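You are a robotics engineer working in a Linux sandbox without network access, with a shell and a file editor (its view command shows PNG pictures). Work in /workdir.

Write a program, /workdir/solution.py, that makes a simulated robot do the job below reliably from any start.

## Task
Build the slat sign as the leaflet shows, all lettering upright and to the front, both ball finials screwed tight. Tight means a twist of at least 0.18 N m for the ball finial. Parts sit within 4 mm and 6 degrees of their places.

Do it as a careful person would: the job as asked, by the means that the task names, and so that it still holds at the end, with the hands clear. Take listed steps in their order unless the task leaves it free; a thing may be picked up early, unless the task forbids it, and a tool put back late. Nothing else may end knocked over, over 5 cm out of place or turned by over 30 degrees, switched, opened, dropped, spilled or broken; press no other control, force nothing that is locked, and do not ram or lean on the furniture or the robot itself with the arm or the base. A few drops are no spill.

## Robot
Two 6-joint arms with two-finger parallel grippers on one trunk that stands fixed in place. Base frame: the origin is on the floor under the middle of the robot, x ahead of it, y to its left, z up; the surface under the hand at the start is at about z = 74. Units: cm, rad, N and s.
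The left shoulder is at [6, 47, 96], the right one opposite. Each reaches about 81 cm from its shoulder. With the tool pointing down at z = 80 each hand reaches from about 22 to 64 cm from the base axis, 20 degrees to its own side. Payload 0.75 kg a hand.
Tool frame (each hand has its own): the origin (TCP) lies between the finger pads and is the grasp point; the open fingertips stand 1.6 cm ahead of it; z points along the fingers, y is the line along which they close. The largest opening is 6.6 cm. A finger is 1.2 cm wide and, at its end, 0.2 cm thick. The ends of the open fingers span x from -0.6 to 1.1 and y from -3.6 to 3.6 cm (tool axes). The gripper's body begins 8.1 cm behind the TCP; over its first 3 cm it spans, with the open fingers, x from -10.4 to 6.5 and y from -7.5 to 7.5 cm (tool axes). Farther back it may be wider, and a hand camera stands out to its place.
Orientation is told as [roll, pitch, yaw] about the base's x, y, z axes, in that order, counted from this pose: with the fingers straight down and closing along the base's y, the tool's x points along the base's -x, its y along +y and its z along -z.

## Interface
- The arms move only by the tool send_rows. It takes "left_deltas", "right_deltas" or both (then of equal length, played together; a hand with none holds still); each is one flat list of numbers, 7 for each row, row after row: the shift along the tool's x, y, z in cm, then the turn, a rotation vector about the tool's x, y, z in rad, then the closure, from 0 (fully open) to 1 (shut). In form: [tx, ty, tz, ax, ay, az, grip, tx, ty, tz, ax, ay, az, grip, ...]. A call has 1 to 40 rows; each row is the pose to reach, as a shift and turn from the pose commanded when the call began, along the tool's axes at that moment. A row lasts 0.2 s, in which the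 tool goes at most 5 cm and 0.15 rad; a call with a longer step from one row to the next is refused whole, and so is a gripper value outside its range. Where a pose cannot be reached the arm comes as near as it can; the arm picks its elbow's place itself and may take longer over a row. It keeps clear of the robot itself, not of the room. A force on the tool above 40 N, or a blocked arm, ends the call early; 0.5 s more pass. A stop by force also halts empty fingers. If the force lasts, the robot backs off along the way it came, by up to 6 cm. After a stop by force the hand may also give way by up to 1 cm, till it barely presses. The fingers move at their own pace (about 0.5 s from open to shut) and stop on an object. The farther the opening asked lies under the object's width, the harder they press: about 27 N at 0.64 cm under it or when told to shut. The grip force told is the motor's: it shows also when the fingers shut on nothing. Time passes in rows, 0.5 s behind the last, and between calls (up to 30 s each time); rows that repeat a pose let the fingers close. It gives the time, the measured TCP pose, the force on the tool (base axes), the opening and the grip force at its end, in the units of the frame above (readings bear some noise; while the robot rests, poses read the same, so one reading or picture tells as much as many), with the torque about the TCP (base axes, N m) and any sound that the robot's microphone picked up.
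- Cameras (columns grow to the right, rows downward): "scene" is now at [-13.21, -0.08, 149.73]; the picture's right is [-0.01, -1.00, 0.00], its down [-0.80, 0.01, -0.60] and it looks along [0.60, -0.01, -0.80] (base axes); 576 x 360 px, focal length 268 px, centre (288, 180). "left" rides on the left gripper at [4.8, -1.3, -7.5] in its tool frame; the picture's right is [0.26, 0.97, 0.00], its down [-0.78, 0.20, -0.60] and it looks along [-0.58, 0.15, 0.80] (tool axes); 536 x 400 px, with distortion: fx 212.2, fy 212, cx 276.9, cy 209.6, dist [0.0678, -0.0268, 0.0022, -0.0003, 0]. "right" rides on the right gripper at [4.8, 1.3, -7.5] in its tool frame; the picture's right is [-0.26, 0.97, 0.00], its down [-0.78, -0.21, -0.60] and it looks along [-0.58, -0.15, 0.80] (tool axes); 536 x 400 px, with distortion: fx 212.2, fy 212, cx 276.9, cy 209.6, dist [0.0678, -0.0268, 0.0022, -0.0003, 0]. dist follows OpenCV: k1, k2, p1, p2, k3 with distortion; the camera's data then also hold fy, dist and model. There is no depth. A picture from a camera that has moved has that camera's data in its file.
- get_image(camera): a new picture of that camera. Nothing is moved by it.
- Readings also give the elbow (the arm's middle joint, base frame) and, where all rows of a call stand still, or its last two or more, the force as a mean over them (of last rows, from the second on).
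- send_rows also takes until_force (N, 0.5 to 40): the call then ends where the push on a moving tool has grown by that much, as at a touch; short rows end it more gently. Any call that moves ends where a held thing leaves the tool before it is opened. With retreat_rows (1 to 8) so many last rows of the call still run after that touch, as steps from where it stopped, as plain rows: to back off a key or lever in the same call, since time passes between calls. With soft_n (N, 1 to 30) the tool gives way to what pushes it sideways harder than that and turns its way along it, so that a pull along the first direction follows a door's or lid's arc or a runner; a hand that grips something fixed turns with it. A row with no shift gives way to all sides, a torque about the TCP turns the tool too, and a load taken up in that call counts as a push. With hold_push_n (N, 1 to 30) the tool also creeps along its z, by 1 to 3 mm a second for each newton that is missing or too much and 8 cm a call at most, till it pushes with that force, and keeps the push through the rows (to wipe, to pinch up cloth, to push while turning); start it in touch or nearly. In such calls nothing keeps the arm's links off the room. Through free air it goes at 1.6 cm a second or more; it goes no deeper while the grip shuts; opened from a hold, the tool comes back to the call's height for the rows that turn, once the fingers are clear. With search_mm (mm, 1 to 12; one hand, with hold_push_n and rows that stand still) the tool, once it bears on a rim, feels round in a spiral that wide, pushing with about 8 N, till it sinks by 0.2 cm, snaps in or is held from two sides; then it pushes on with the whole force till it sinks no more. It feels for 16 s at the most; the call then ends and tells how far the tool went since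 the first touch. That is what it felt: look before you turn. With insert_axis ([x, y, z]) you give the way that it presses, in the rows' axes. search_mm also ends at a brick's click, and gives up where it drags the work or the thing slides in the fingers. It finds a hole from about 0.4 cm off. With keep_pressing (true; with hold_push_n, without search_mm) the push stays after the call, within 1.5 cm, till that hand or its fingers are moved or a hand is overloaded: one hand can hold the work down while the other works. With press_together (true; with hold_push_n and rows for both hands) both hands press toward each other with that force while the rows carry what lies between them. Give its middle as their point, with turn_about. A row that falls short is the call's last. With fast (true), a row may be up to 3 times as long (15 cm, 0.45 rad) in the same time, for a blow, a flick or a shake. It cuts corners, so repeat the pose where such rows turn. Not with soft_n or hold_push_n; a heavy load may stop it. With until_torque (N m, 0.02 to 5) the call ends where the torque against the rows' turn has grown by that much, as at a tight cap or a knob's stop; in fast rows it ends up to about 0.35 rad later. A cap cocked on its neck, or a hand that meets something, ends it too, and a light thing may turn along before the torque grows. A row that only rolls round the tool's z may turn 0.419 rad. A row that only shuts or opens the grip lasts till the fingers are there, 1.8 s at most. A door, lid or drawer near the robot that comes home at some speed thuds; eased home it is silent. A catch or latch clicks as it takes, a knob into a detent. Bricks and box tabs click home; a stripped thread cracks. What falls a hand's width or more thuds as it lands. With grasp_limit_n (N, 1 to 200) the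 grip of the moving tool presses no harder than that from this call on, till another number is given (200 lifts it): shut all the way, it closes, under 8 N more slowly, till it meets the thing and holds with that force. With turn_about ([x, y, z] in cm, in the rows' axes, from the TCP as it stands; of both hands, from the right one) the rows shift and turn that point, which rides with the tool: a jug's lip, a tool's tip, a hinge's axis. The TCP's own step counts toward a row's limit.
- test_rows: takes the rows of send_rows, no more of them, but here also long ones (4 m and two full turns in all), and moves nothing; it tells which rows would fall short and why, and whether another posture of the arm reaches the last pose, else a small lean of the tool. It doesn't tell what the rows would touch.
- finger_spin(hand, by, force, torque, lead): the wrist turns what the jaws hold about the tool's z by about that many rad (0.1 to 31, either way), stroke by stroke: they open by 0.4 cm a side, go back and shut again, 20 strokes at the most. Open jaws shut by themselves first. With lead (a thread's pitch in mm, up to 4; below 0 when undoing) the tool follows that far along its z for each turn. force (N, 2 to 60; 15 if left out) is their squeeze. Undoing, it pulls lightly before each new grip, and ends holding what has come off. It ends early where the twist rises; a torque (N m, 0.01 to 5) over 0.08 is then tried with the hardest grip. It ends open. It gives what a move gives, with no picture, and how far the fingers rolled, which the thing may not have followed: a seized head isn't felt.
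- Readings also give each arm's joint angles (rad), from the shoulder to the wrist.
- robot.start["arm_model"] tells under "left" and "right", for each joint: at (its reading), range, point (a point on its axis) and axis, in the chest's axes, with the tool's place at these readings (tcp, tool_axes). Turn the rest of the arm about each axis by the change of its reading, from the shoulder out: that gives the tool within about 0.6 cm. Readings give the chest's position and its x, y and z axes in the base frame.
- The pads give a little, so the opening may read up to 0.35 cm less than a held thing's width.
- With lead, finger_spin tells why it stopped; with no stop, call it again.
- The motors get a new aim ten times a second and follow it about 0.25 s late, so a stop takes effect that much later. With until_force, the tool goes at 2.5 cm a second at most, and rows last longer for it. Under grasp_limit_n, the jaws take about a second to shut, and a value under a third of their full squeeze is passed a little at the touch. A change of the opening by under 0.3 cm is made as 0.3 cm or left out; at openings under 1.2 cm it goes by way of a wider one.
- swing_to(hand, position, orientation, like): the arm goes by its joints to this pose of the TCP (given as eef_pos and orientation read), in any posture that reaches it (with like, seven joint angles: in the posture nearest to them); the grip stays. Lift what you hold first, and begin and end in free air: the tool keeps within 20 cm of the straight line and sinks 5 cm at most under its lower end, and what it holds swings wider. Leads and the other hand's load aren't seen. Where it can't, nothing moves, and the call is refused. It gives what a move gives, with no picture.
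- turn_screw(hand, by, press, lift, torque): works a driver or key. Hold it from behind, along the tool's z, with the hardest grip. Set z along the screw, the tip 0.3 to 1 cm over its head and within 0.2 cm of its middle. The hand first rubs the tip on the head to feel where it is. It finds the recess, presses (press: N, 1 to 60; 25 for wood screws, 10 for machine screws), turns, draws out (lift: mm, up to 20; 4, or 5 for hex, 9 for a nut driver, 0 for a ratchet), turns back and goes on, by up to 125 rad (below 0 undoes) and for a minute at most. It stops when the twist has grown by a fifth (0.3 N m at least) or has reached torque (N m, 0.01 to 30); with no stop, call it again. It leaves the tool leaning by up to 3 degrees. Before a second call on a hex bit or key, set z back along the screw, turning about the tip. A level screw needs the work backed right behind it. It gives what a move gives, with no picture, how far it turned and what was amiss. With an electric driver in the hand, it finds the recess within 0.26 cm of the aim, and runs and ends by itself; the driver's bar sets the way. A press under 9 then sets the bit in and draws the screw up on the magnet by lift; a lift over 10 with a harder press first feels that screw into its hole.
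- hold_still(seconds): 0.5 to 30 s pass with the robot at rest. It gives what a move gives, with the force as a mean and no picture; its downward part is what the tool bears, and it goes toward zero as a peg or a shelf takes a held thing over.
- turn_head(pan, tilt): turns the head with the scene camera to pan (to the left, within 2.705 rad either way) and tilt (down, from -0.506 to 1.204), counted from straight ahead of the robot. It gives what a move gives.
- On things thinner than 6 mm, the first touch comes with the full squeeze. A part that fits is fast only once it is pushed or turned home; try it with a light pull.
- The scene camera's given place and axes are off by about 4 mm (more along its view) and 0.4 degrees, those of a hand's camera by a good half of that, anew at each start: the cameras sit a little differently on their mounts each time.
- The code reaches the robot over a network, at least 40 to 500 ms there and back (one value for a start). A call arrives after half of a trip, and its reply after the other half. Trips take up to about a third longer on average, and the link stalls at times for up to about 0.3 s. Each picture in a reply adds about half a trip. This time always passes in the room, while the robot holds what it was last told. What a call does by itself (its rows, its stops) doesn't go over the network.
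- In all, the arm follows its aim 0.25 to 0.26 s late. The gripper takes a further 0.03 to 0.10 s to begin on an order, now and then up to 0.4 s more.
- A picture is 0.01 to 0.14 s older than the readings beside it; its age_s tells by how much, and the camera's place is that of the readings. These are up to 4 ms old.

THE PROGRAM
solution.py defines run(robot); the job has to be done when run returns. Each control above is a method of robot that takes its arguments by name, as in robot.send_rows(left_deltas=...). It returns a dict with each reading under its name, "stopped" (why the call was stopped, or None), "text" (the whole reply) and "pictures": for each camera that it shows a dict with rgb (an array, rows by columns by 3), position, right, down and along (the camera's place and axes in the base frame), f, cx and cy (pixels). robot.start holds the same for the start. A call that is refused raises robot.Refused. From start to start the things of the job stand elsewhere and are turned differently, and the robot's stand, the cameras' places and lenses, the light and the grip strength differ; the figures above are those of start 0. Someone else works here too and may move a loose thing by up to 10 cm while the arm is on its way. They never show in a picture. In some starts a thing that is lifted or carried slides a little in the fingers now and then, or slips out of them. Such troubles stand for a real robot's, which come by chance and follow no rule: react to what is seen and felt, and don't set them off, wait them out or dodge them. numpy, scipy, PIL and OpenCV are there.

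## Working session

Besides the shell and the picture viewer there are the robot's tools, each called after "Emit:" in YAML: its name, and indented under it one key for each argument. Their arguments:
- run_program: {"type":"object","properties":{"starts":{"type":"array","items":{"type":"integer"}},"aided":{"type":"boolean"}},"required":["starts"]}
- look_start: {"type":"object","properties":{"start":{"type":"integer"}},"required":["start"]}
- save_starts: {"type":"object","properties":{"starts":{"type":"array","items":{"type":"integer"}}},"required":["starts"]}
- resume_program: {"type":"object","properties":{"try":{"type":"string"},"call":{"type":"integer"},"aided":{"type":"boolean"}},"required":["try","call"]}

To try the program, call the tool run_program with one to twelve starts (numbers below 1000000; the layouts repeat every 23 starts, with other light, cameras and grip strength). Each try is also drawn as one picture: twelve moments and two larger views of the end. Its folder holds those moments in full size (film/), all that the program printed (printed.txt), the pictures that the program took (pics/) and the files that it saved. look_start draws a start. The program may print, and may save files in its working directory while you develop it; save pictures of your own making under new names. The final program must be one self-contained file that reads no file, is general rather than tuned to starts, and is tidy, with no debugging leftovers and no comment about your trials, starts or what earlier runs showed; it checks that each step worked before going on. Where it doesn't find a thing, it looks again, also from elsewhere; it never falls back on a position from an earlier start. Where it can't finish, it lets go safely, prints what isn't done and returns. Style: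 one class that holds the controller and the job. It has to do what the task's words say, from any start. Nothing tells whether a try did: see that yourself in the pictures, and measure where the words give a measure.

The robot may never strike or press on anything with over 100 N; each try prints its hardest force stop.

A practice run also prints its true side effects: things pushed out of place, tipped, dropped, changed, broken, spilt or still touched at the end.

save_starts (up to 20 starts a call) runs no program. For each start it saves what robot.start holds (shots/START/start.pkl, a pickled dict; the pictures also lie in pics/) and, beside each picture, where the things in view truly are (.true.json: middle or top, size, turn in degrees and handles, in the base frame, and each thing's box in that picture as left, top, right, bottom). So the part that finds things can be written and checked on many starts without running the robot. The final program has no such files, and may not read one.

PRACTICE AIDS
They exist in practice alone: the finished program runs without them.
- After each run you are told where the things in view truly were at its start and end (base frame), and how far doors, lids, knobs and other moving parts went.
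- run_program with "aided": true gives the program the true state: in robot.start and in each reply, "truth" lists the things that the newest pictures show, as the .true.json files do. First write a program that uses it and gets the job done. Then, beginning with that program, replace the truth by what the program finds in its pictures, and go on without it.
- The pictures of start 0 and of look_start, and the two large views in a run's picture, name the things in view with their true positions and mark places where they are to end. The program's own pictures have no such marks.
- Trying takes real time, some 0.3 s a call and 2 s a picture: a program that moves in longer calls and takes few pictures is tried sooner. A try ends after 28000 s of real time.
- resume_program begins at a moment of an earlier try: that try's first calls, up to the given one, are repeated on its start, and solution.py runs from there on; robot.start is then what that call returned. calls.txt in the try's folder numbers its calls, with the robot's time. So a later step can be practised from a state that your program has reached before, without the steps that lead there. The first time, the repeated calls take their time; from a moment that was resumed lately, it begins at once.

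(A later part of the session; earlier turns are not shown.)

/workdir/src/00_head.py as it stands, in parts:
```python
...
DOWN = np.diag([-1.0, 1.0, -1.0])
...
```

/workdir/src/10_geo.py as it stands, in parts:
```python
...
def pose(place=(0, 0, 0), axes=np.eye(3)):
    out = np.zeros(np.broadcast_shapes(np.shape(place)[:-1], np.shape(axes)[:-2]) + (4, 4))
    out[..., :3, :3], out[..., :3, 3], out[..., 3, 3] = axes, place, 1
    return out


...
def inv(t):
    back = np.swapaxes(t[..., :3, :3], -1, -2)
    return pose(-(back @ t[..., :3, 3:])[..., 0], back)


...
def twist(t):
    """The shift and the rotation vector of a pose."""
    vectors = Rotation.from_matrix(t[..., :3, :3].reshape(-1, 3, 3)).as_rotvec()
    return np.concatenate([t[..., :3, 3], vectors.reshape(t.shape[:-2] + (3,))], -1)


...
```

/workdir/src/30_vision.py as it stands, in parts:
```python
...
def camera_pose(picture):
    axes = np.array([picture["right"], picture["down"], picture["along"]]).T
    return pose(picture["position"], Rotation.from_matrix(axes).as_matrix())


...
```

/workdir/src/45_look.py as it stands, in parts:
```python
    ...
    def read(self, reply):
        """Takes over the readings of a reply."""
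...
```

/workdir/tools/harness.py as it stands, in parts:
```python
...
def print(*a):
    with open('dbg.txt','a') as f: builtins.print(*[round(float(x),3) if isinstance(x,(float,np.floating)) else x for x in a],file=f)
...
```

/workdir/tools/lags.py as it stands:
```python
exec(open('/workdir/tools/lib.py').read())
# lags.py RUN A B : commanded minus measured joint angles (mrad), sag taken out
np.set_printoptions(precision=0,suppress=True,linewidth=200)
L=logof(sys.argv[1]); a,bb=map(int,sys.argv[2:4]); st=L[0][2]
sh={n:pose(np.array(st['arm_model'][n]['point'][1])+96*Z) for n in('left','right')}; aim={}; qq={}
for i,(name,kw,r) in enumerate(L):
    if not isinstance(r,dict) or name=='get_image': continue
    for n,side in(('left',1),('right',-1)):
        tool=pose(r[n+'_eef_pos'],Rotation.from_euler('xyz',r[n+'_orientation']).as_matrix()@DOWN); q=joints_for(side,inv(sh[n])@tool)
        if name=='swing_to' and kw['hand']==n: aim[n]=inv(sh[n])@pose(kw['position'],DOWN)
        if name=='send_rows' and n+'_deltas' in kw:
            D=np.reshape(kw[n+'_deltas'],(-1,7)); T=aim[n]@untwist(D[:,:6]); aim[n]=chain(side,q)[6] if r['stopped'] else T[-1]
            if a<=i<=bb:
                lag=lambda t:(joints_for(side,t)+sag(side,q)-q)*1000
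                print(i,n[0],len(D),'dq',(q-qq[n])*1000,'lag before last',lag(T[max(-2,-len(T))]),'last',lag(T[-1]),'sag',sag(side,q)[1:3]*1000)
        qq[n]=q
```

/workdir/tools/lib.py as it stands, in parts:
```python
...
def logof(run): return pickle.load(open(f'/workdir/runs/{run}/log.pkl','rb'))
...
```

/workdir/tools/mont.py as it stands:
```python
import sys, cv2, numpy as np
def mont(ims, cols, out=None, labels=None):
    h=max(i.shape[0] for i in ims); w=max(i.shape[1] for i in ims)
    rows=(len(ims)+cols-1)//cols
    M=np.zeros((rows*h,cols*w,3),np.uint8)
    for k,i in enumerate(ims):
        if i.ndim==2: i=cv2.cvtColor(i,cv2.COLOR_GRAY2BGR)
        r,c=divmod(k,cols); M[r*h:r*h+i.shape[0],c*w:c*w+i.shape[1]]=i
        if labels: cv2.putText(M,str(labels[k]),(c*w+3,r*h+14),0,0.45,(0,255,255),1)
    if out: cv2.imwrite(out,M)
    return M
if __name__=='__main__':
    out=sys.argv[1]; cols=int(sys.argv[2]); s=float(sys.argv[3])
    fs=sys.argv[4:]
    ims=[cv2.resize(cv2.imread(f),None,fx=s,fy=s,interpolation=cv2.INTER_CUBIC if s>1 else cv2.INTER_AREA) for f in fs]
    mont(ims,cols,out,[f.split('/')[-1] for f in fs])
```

```bash
cd /workdir; for s in 17 21 7 12 16; do W=420 python tools/steps.py 045_start$s | awk 'NR==1 || /^(13|on|14|15|16|17|18|fail)/' | sed 's/ \[/[/g'; done
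```

```text
== 045_start17
13 @1024 s7 cross rail right in 1[0.05 0.06] in 2[-0.01 -0.03] in 3[-0.02 -0.04] in 5[0.03 -0.02] in 6[0.03 0.04] in 7[0.18 -0.02] in 8[1.05 0.89] dn0.3 af0.1/0
on13 @1091 s4 finial left in 1[0.36] dn0.1 af0.0/0
14 @1402 s0 0.21 0.19 0.18
fail @2000 s25 finial right !!1512 the finial and its place do not show !!1565 the finial and its place do not show in 3[-0.03] !!1713 the finial and its place do not show !!1762 the finial and its place do not show !!1821 the finial and its place do not show !!2000 the finial and its place do not show
== 045_start21
13 @776 s0 cross rail left in 0[1.24 1.18] dn0.1 af0.1/0
on13 @931 s17 finial left in 1[0.1] in 2[0.04] in 3[0.09] in 4[0.06] in 5[0.14] dn0.4 af0.6/0
fail @1185 s11 !!1003 a finial is not tight finial right !!1039 a move is out of reach !!1053 a part lay askew in the hand finial right in 1[0.07] !!1145 the finial and its place do not show !!1171 the finial turned in the hand !!1185 the finial did not stay put
== 045_start7
13 @879 s0 cross rail right STOP806 !!806 the cross rail slipped out cross rail right in 0[0.13 0.06] in 1[0.92 0.85] dn0.2 af0.1/0
on13 @940 s5 finial left in 1[0.28] dn0.1 af0.0/0
14 @1115 s1 0.27
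fail @2471 s190 finial right !!1122 the finial is not where it was finial right in 5[-0.06] !!1421 the finial does not go in !!1709 the finial does not go in in 5[0.12] in 6[-0.05] !!1998 the finial does not go in in 4[0.] !!2280 the finial does not go in !!2471 the finial and its place do not show
== 045_start12
13 @783 s0 cross rail left in 0[0.41 0.58] dn0.4 af0.1/0
on13 @837 s1 finial left in 1[0.44] dn0.3 af0.2/0
14 @1021 s0 0.27
fail @1163 s4 finial right in 1[0.15] dn0.2 (1101 thud) !!1110 the finial is not in its place !!1123 no hand can take the finial to its place !!1133 no hand can take the finial to its place !!1143 no hand can take the finial to its place !!1153 no hand can take the finial to its place !!1163 no hand can take the finial to its place
== 045_start16
13 @881 s0 cross rail right in 0[0. -0.03] in 1[1.34 1.26] dn0.1 af0.1/0
on13 @953 s0 finial left in 1[0.06] in 2[0.31] dn0.1 af0.1/0
14 @1135 s1 0.28
fail @3060 s314 finial right in 6[0.01] in 10[-0.03] !!1499 the finial does not go in !!1799 the finial and its place do not show in 11[0.] !!2137 the finial does not go in in 5[-0.07] in 10[-0.04] !!2447 the finial does not go in !!2768 the finial does not go in in 1[0.02] in 9[0.02] !!3060 the finial does not go in
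```

```bash
cd /workdir && cat > tools/part.sh <<'E'
#!/bin/bash
# part.sh RUN CPA N [W] -> N compact lines after a checkpoint
awk "/checkpoint $2 /,0" /workdir/runs/$1/dbg.txt | sed 's/  */ /g; s/array//g; s/\[ /[/g; s/ \]/]/g; s/, / /g; s/[()]//g' | cut -c1-${4:-170} | head -$3
E
chmod +x tools/part.sh; tools/part.sh 045_start16 14 45; echo; tools/part.sh 045_start17 14 40
```

```text
== checkpoint 14 call 1135 cpu 267
plan finial right [-0.15 0. 0.75 0. 3.14 0.] 0.0
# 1140 near finial 11 1 [0.85] [25]
# 1142 near finial 4.5 0 [0.84] [28]
take finial right short [0.15 0.1 0.13] width 2.5 33.2
# 1150 held 2.5 [0.26 0.01 1.46 0.01 0.01 -0.] 2 [0.67] [40]
 suspect ['hand' 'hand' 'foot'] [40 14 69] [0.59 0.38 0.69] [0.59 0.57 0.69] [[-0. 0. 0. -0. -0. -0.] [-0.  0.03 0.06 0.01 -0.  -0.] [-0.01 0.02 -0.  -0.  0.  0.]]
# 1152 seen 3 [[-0.1 -0.24 4.14]] [0.73 0.52 0.78] 2 [0.58 0.58 0.68] [40 14 70]
vantage [1. 1.14] [1 320 55 180 18]
 suspect ['grasp'] [34 97 111] [0.36 0.75 0.62] [0.6 0.74 0.58] [[-0.34 0.01 -0.14 0.01 -0.04 -0.]]
# 1156 seen 3 [[0.38 -0.01 4.6]] [0.71 0.64 0.53] 2 [0.57 0.73 0.58] [34 97 112]
 suspect ['grasp'] [39 9 81] [0.39 0.75 0.59] [0.64 0.74 0.61] [[0.12 0.01 -0.08 0.  0.01 -0.]]
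# 1163 seen 3 [[-0.39 -0.33 0.58]] [0.7 0.52 0.63] 2 [0.64 0.76 0.62] [39 10 81]
 suspect ['hand' 'hand' 'foot'] [29 94 102] [0.54 0.8 0.66] [0.67 0.79 0.66] [[-0.01 0.03 0.01 0.  0.  0.] [-0.07 0.03 -0.  0.  -0.01 0.] [0.05 0.03 -0.  0.  -0.  0.]]
# 1164 seen 3 [[-0.21 -0.38 0.56]] [0.62 0.64 0.5] 3 [0.65 0.8  0.66] [28 94 103]
# 1171 seen 3 [[-0.04 -0.25 0.54]] [0.59 0.41 0.48] 1 [0.65 0.75 0.62] [39 12 79]
# 1172 seen 3 [[-0.0 -0.29 0.52]] [0.47 0.44 0.38] 2 [0.64 0.82 0.69] [29 92 103]
# 1177 seen 3 [[0.02 -0.22 0.68]] [0.56 0.4 0.41] 0 [0.61 0.74 0.61] [39 12 79]
# 1178 seen 3 [[0.03 -0.24 0.67]] [0.45 0.42 0.35] 1 [0.61 0.82 0.68] [29 93 102]
# 1181 seen 3 [[-0.02 -0.2 0.58]] [0.55 0.37 0.38] 1 [0.64 0.74 0.62] [39 12 79]
# 1182 seen 3 [[-0.01 -0.22 0.57]] [0.44 0.4 0.33] 0 [0.67 0.83 0.72] [29 92 101]
vantage [0.91 1.04] [0 340 70 180 14]
# 1184 seen 3 [[0.05 -0.04 0.62]] [0.35 0.51 0.29] 4 [0.44 0.65 0.58] [29 137 152]
# 1187 seen 3 [[-0.03 -0.18 0.67]] [0.49 0.4 0.31] 1 [0.63 0.72 0.64] [39 12 79]
 suspect ['hand' 'hand' 'foot'] [29 140 151] [0.49 0.68 0.59] [0.57 0.7 0.59] [[-0.02 -0.01 0.02 -0.  0.  -0.] [-0.02 0.01 0.03 0.  -0.  -0.] [0.02 -0.01 -0.  0.  -0.  0.
# 1188 seen 3 [[0.0 -0.18 0.65]] [0.35 0.56 0.3] 1 [0.55 0.69 0.58] [28 142 151]
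# 1193 seen 3 [[-0.03 -0.23 0.65]] [0.5 0.4 0.33] 1 [0.6  0.71 0.61] [39 12 78]
# 1194 seen 3 [[-0.02 -0.23 0.64]] [0.3 0.46 0.26] 0 [0.53 0.7  0.58] [28 140 150]
# 1196 seen 3 [[-0.03 -0.2 0.66]] [0.49 0.39 0.31] 0 [0.61 0.72 0.63] [39 12 79]
# 1197 seen 3 [[-0.02 -0.2 0.65]] [0.3 0.45 0.24] 0 [0.53 0.68 0.59] [29 140 151]
# 1200 seen 3 [[-0.02 -0.23 0.57]] [0.48 0.38 0.3] 1 [0.6  0.73 0.64] [39 12 79]
# 1201 seen 3 [[0.0 -0.24 0.57]] [0.29 0.44 0.23] 0 [0.5  0.67 0.58] [29 138 151]
vantage [0.9 1.02] [0 340 70 180 14]
# 1203 seen 3 [[0.04 -0.04 0.59]] [0.31 0.52 0.23] 0 [0.45 0.66 0.64] [29 139 167]
# 1208 seen 3 [[-0.03 -0.19 0.6]] [0.48 0.38 0.29] 0 [0.6  0.73 0.65] [39 12 79]
# 1209 seen 3 [[-0.02 -0.19 0.6]] [0.29 0.45 0.22] 0 [0.55 0.65 0.63] [28 139 165]
# 1213 seen 3 [[-0.04 -0.22 0.59]] [0.48 0.36 0.29] 0 [0.58 0.77 0.63] [40 12 79]
# 1214 seen 3 [[-0.03 -0.22 0.59]] [0.29 0.43 0.22] 0 [0.52 0.68 0.59] [28 138 162]
# 1219 seen 3 [[-0.03 -0.21 0.67]] [0.48 0.35 0.29] 1 [0.57 0.78 0.64] [40 12 78]
# 1220 seen 3 [[-0.01 -0.22 0.67]] [0.3 0.43 0.22] 0 [0.47 0.65 0.57] [28 138 159]
# 1229 seen 3 [[-0.07 -0.26 0.64]] [0.49 0.37 0.32] 0 [0.58 0.74 0.62] [40 12 77]
# 1230 seen 3 [[-0.05 -0.26 0.63]] [0.31 0.44 0.23] 1 [0.46 0.66 0.56] [28 138 155]
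vantage [0.9 1.04] [0 340 70 180 14]
 suspect ['grasp'] [29 135 150] [0.37 0.68 0.59] [0.63 0.68 0.6] [[-0.06 0.  -0.08 -0.  -0.03 0.]]
# 1232 seen 3 [[0.05 -0.04 0.68]] [0.41 0.5 0.25] 1 [0.63 0.67 0.59] [29 138 150]

== checkpoint 14 call 1402 cpu 305
plan finial right [-0.15 0. 0.75 0. 3.14 0.] 0.0
# 1407 near finial 11 0 [0.9] [26]
# 1409 near finial 4.5 1 [0.82] [30]
take finial right short [-0.05 0.02 -0.03] width 2.64 20.8
# 1415 held 2.64 [0.12 0.02 1.48 -0. 0.01 -0.] 2 [0.67] [40]
 suspect ['hand' 'hand' 'foot'] [40 18 70] [0.68 0.5 0.62] [0.67 0.68 0.62] [[-0. -0. 0. -0. -0. -0.] [-0.02 -0.04 -0.02 -0.01 0.  0.] [-0.01 -0.03 0.  -0.  -0.  -0.]]
# 1417 seen 3 [[0.01 -0.28 4.12]] [0.57 0.52 0.78] 1 [0.65 0.68 0.62] [41 18 68]
vantage [0.95 1.09] [0 320 55 180 18]
# 1421 seen 3 [[0.26 -0.06 4.14]] [0.53 0.6 0.41] 3 [0.59 0.73 0.53] [39 96 109]
# 1426 seen 3 [[-0.07 -0.06 0.65]] [0.61 0.48 0.51] 1 [0.62 0.7  0.52] [41 17 79]
 suspect ['grasp'] [35 90 101] [0.63 0.76 0.64] [0.71 0.76 0.64] [[-0.03 0.  0.09 -0.  -0.03 0.]]
# 1427 seen 3 [[-0.06 -0.05 0.56]] [0.61 0.52 0.42] 1 [0.72 0.77 0.64] [36 90 102]
# 1436 seen 3 [[0.03 -0.3 0.68]] [0.59 0.44 0.46] 1 [0.6  0.8  0.44] [40 15 79]
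# 1437 seen 3 [[0.01 -0.28 0.68]] [0.48 0.49 0.37] 1 [0.68 0.77 0.64] [36 92 102]
# 1442 seen 3 [[-0.08 -0.17 0.65]] [0.56 0.46 0.45] 0 [0.59 0.82 0.46] [40 13 81]
# 1443 seen 3 [[-0.07 -0.17 0.63]] [0.47 0.48 0.36] 1 [0.68 0.75 0.66] [35 91 102]
# 1449 seen 3 [[-0.07 -0.16 0.48]] [0.53 0.43 0.4] 1 [0.63 0.82 0.48] [40 14 83]
# 1450 seen 3 [[-0.07 -0.16 0.48]] [0.46 0.47 0.35] 2 [0.62 0.75 0.67] [34 90 99]
vantage [0.85 1.03] [1 340 70 180 14]
# 1452 seen 3 [[-0.05 0.01 0.45]] [0.33 0.6 0.3] 1 [0.49 0.59 0.68] [33 126 136]
# 1455 seen 3 [[-0.08 -0.16 0.56]] [0.48 0.44 0.34] 0 [0.61 0.82 0.5] [40 14 82]
# 1456 seen 3 [[-0.08 -0.17 0.55]] [0.29 0.54 0.28] 1 [0.53 0.65 0.7] [33 128 135]
# 1458 seen 3 [[-0.09 -0.15 0.53]] [0.47 0.44 0.33] 0 [0.6  0.8  0.52] [40 14 83]
# 1459 seen 3 [[-0.08 -0.15 0.53]] [0.28 0.54 0.28] 2 [0.51 0.62 0.66] [33 126 134]
 suspect ['grasp'] [40 14 83] [0.59 0.8 0.52] [0.66 0.8 0.52] [[0.03 0.  -0.09 0.  0.01 0.]]
# 1461 seen 3 [[-0.08 -0.14 0.59]] [0.53 0.44 0.55] 0 [0.63 0.8  0.53] [41 14 81]
 suspect ['hand' 'hand' 'foot'] [32 127 134] [0.48 0.61 0.68] [0.56 0.62 0.69] [[-0.  0.  0.05 -0.  -0.  -0.] [-0.04 0.08 0.04 -0.  0.  -0.] [0.02 0.03 -0.  0.  0.  0.]]
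# 1462 seen 3 [[-0.05 -0.08 0.52]] [0.37 0.99 0.37] 1 [0.55 0.62 0.68] [33 125 134]
# 1468 seen 3 [[-0.09 -0.16 0.59]] [0.5 0.45 0.39] 1 [0.63 0.8  0.49] [41 13 82]
# 1469 seen 3 [[-0.08 -0.17 0.59]] [0.3 0.53 0.27] 0 [0.59 0.6  0.66] [32 128 134]
vantage [0.84 1.04] [1 340 70 180 14]
# 1471 seen 3 [[-0.01 -0.03 0.62]] [0.32 0.62 0.26] 0 [0.43 0.6  0.69] [34 133 145]
# 1474 seen 3 [[-0.12 -0.11 0.67]] [0.49 0.46 0.36] 1 [0.66 0.75 0.52] [41 15 82]
# 1475 seen 3 [[-0.11 -0.12 0.66]] [0.29 0.53 0.26] 0 [0.46 0.63 0.71] [34 134 145]
# 1481 seen 3 [[-0.15 -0.19 0.59]] [0.48 0.44 0.34] 0 [0.67 0.76 0.52] [41 15 81]
# 1482 seen 3 [[-0.15 -0.2 0.57]] [0.3 0.51 0.25] 1 [0.44 0.59 0.69] [34 134 143]
# 1484 seen 3 [[-0.1 -0.14 0.6]] [0.48 0.45 0.31] 0 [0.66 0.75 0.55] [41 15 82]
 suspect ['grasp'] [34 133 142] [0.51 0.58 0.7] [0.6 0.58 0.7] [[-0.06 0.  0.01 -0.  -0.04 -0.]]
# 1485 seen 3 [[-0.06 -0.14 0.6]] [0.42 0.53 0.23] 0 [0.57 0.58 0.7] [33 132 143]
```

```bash
cd /workdir && cat > tmp/g1.py <<'E'
exec(open('/workdir/tools/lib.py').read())
np.set_printoptions(precision=3)
L=logof(sys.argv[1]); st=L[0][2]; n=sys.argv[2]
T=lambda r:pose(r[n+'_eef_pos'],Rotation.from_euler('xyz',r[n+'_orientation']).as_matrix()@DOWN)
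lens=inv(T(st))@camera_pose(st['pictures'][n])
for i in range(int(sys.argv[3]),int(sys.argv[4])):
    name,kw,r=L[i]
    if name=='get_image':
        if kw['camera']==n: t=camera_pose(r['pictures'][n])@inv(lens); print(i,'pic ',t[:3,3],twist(inv(pose(axes=DOWN))@t)[3:],r['clock'] if 'clock' in r else '')
    else: t=T(r); print(i,'read',t[:3,3],twist(inv(pose(axes=DOWN))@t)[3:],r['clock'],[k[0] for k in kw],np.array(r[n+'_joint angles'])[[0,1,3,4,5,6]],r[n+'_ft_force'])
E
python tmp/g1.py 045_start16 right 1179 1212; python tools/lags.py 045_start16 1183 1196
```

```text
1179 read [ 32.79  -9.23 101.13] [ 0.011  0.    -1.533] 2522.8 ['r'] [ 0.958  0.368  1.227 -0.01   1.548 -0.576] [-0.8, -1.2, -1.0]
1180 read [ 32.83  -9.19 101.21] [ 0.011 -0.003 -1.532] 2524.5 ['r'] [ 0.958  0.368  1.223 -0.01   1.548 -0.576] [0.0, -0.6, -1.1]
1181 pic  [ 33.021  -9.197 101.234] [ 0.013 -0.003 -1.533] 
1183 read [ 32.84  -9.17 101.27] [ 0.009 -0.005 -1.532] 2530.4 ['l'] [ 0.958  0.368  1.223 -0.01   1.55  -0.576] [-0.4, -1.2, -0.9]
1185 read [ 32.84  -9.17 101.29] [ 0.009 -0.005 -1.532] 2533.9 ['r'] [ 0.958  0.368  1.223 -0.01   1.55  -0.576] [-1.3, -1.0, -0.9]
1186 read [ 32.8   -9.21 101.31] [ 0.011 -0.003 -1.532] 2535.6 ['r'] [ 0.958  0.368  1.223 -0.01   1.552 -0.576] [0.0, -1.2, -1.5]
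1187 pic  [ 32.999  -9.249 101.313] [ 0.013 -0.003 -1.533] 
1189 read [ 32.74  -9.26 101.24] [ 0.011  0.    -1.532] 2539.7 ['r'] [ 0.958  0.367  1.227 -0.01   1.552 -0.576] [-1.0, -1.3, -2.5]
1190 read [ 32.77  -9.21 101.27] [ 0.009 -0.005 -1.533] 2541.3 ['r'] [ 0.958  0.367  1.225 -0.01   1.55  -0.576] [-0.3, -0.4, -0.2]
1191 read [ 32.78  -9.21 101.26] [ 0.009 -0.005 -1.533] 2543.0 ['r'] [ 0.958  0.367  1.227 -0.01   1.548 -0.576] [-1.0, -1.7, -1.6]
1192 read [ 32.83  -9.24 101.27] [ 0.01  -0.004 -1.534] 2544.7 ['r'] [ 0.956  0.365  1.227 -0.01   1.548 -0.578] [1.2, 0.8, 0.8]
1193 pic  [ 33.074  -9.26  101.305] [ 0.012 -0.006 -1.534] 
1195 read [ 32.81  -9.23 101.28] [ 0.009 -0.006 -1.533] 2548.8 ['r'] [ 0.958  0.365  1.227 -0.01   1.546 -0.576] [2.3, 2.0, 0.4]
1196 pic  [ 33.044  -9.251 101.317] [ 0.012 -0.006 -1.532] 
1198 read [ 32.76  -9.23 101.27] [ 0.009 -0.004 -1.533] 2552.9 ['r'] [ 0.958  0.365  1.229 -0.01   1.546 -0.574] [0.4, 1.1, -1.0]
1199 read [ 32.85  -9.21 101.23] [ 0.008 -0.008 -1.534] 2554.6 ['r'] [ 0.956  0.365  1.23  -0.01   1.541 -0.578] [-0.6, -0.7, -0.3]
1200 pic  [ 33.056  -9.239 101.23 ] [ 0.011 -0.009 -1.534] 
1202 read [ 32.86  -9.21 101.25] [ 0.01  -0.009 -1.534] 2559.0 ['l'] [ 0.956  0.365  1.23  -0.01   1.541 -0.578] [0.5, -0.6, -0.2]
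1204 read [ 32.73  -9.27 101.14] [ 0.011 -0.003 -1.532] 2562.5 ['r'] [ 0.958  0.363  1.234 -0.01   1.543 -0.574] [-3.6, -4.2, -2.5]
1205 read [ 32.86  -9.22 101.33] [ 0.009 -0.008 -1.534] 2564.2 ['r'] [ 0.956  0.363  1.229 -0.01   1.545 -0.578] [-0.5, -0.4, -0.6]
1206 read [ 32.88  -9.19 101.32] [ 0.008 -0.011 -1.534] 2565.9 ['r'] [ 0.956  0.363  1.229 -0.01   1.543 -0.578] [1.5, 2.3, 0.8]
1207 read [ 32.8   -9.24 101.24] [ 0.01  -0.007 -1.532] 2567.6 ['r'] [ 0.958  0.363  1.23  -0.01   1.543 -0.576] [-1.2, -0.4, -1.0]
1208 pic  [ 33.008  -9.26  101.244] [ 0.012 -0.008 -1.532] 
1210 read [ 32.76  -9.28 101.27] [ 0.01  -0.004 -1.532] 2571.8 ['r'] [ 0.958  0.363  1.23  -0.01   1.546 -0.576] [-0.8, -1.0, -0.9]
1211 read [ 32.81  -9.31 101.21] [ 0.01  -0.007 -1.534] 2573.5 ['r'] [ 0.956  0.363  1.234 -0.01   1.543 -0.578] [-0.3, -2.2, -2.5]
1183 l 16 dq [  79.  427. -323. -187.  480.  322.] lag before last [ -5.  16. -11.   0.  -1.  -7.] last [ -5.  16. -11.   0.  -1.  -7.] sag [23. 10.]
1185 r 5 dq [ 0. -0. -1.  0.  1. -0.] lag before last [  5. -13.  14.  -2.  -1.   3.] last [ 1. -2.  4. -2. -1. -2.] sag [20. 11.]
1186 r 5 dq [ 1. -1.  1. -1.  2.  1.] lag before last [  5. -12.  14.  -1.  -3.   2.] last [ 0. -1.  3. -1. -2. -3.] sag [20. 11.]
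1189 r 5 dq [ 0. -1.  3.  1.  0.  0.] lag before last [  5. -11.  10.  -2.  -3.   2.] last [ 1. -1. -2. -2. -1. -2.] sag [20. 11.]
1190 r 5 dq [-0. -1.  1.  0. -4. -1.] lag before last [-6. 10. -8. -2. -1. -8.] last [-2.  0. -1. -2.  1. -4.] sag [20. 11.]
1191 r 5 dq [-0.  0. -0.  0. -0. -0.] lag before last [-7. -9. 12. -2. -3. -9.] last [-2. -0.  2. -2. -1. -4.] sag [20. 11.]
1192 r 5 dq [-1.  1. -2. -1.  2. -2.] lag before last [ -6. -10.  14.  -1.  -3.  -7.] last [-1. -1.  3. -2. -2. -2.] sag [20. 11.]
1195 r 5 dq [ 0. -2.  2.  0. -3.  1.] lag before last [ 6. -8.  7. -2.  3.  4.] last [ 0.  3. -4. -2.  4. -1.] sag [20. 11.]
```

```bash
cd /workdir && wc -l src/* && ls runs 2>/dev/null | tail -20; ls | head -60
```

```text
    73 src/00_head.py
   137 src/10_geo.py
   200 src/20_shapes.py
    64 src/25_holds.py
   242 src/30_vision.py
   198 src/40_frames.py
   265 src/45_look.py
   234 src/50_move.py
    89 src/55_find.py
   166 src/57_handle.py
   116 src/60_haul.py
   365 src/70_job.py
  2149 total
041_start2
041_start5
041_start7
041_start8
041_start9
042_start2
043_start2
044_start7
045_start1
045_start10
045_start12
045_start16
045_start17
045_start18
045_start19
045_start20
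045_start21
045_start22
045_start7
045_start9
old
pics
runs
shots
snaps
solution.py
src
start0
tmp
tools
```

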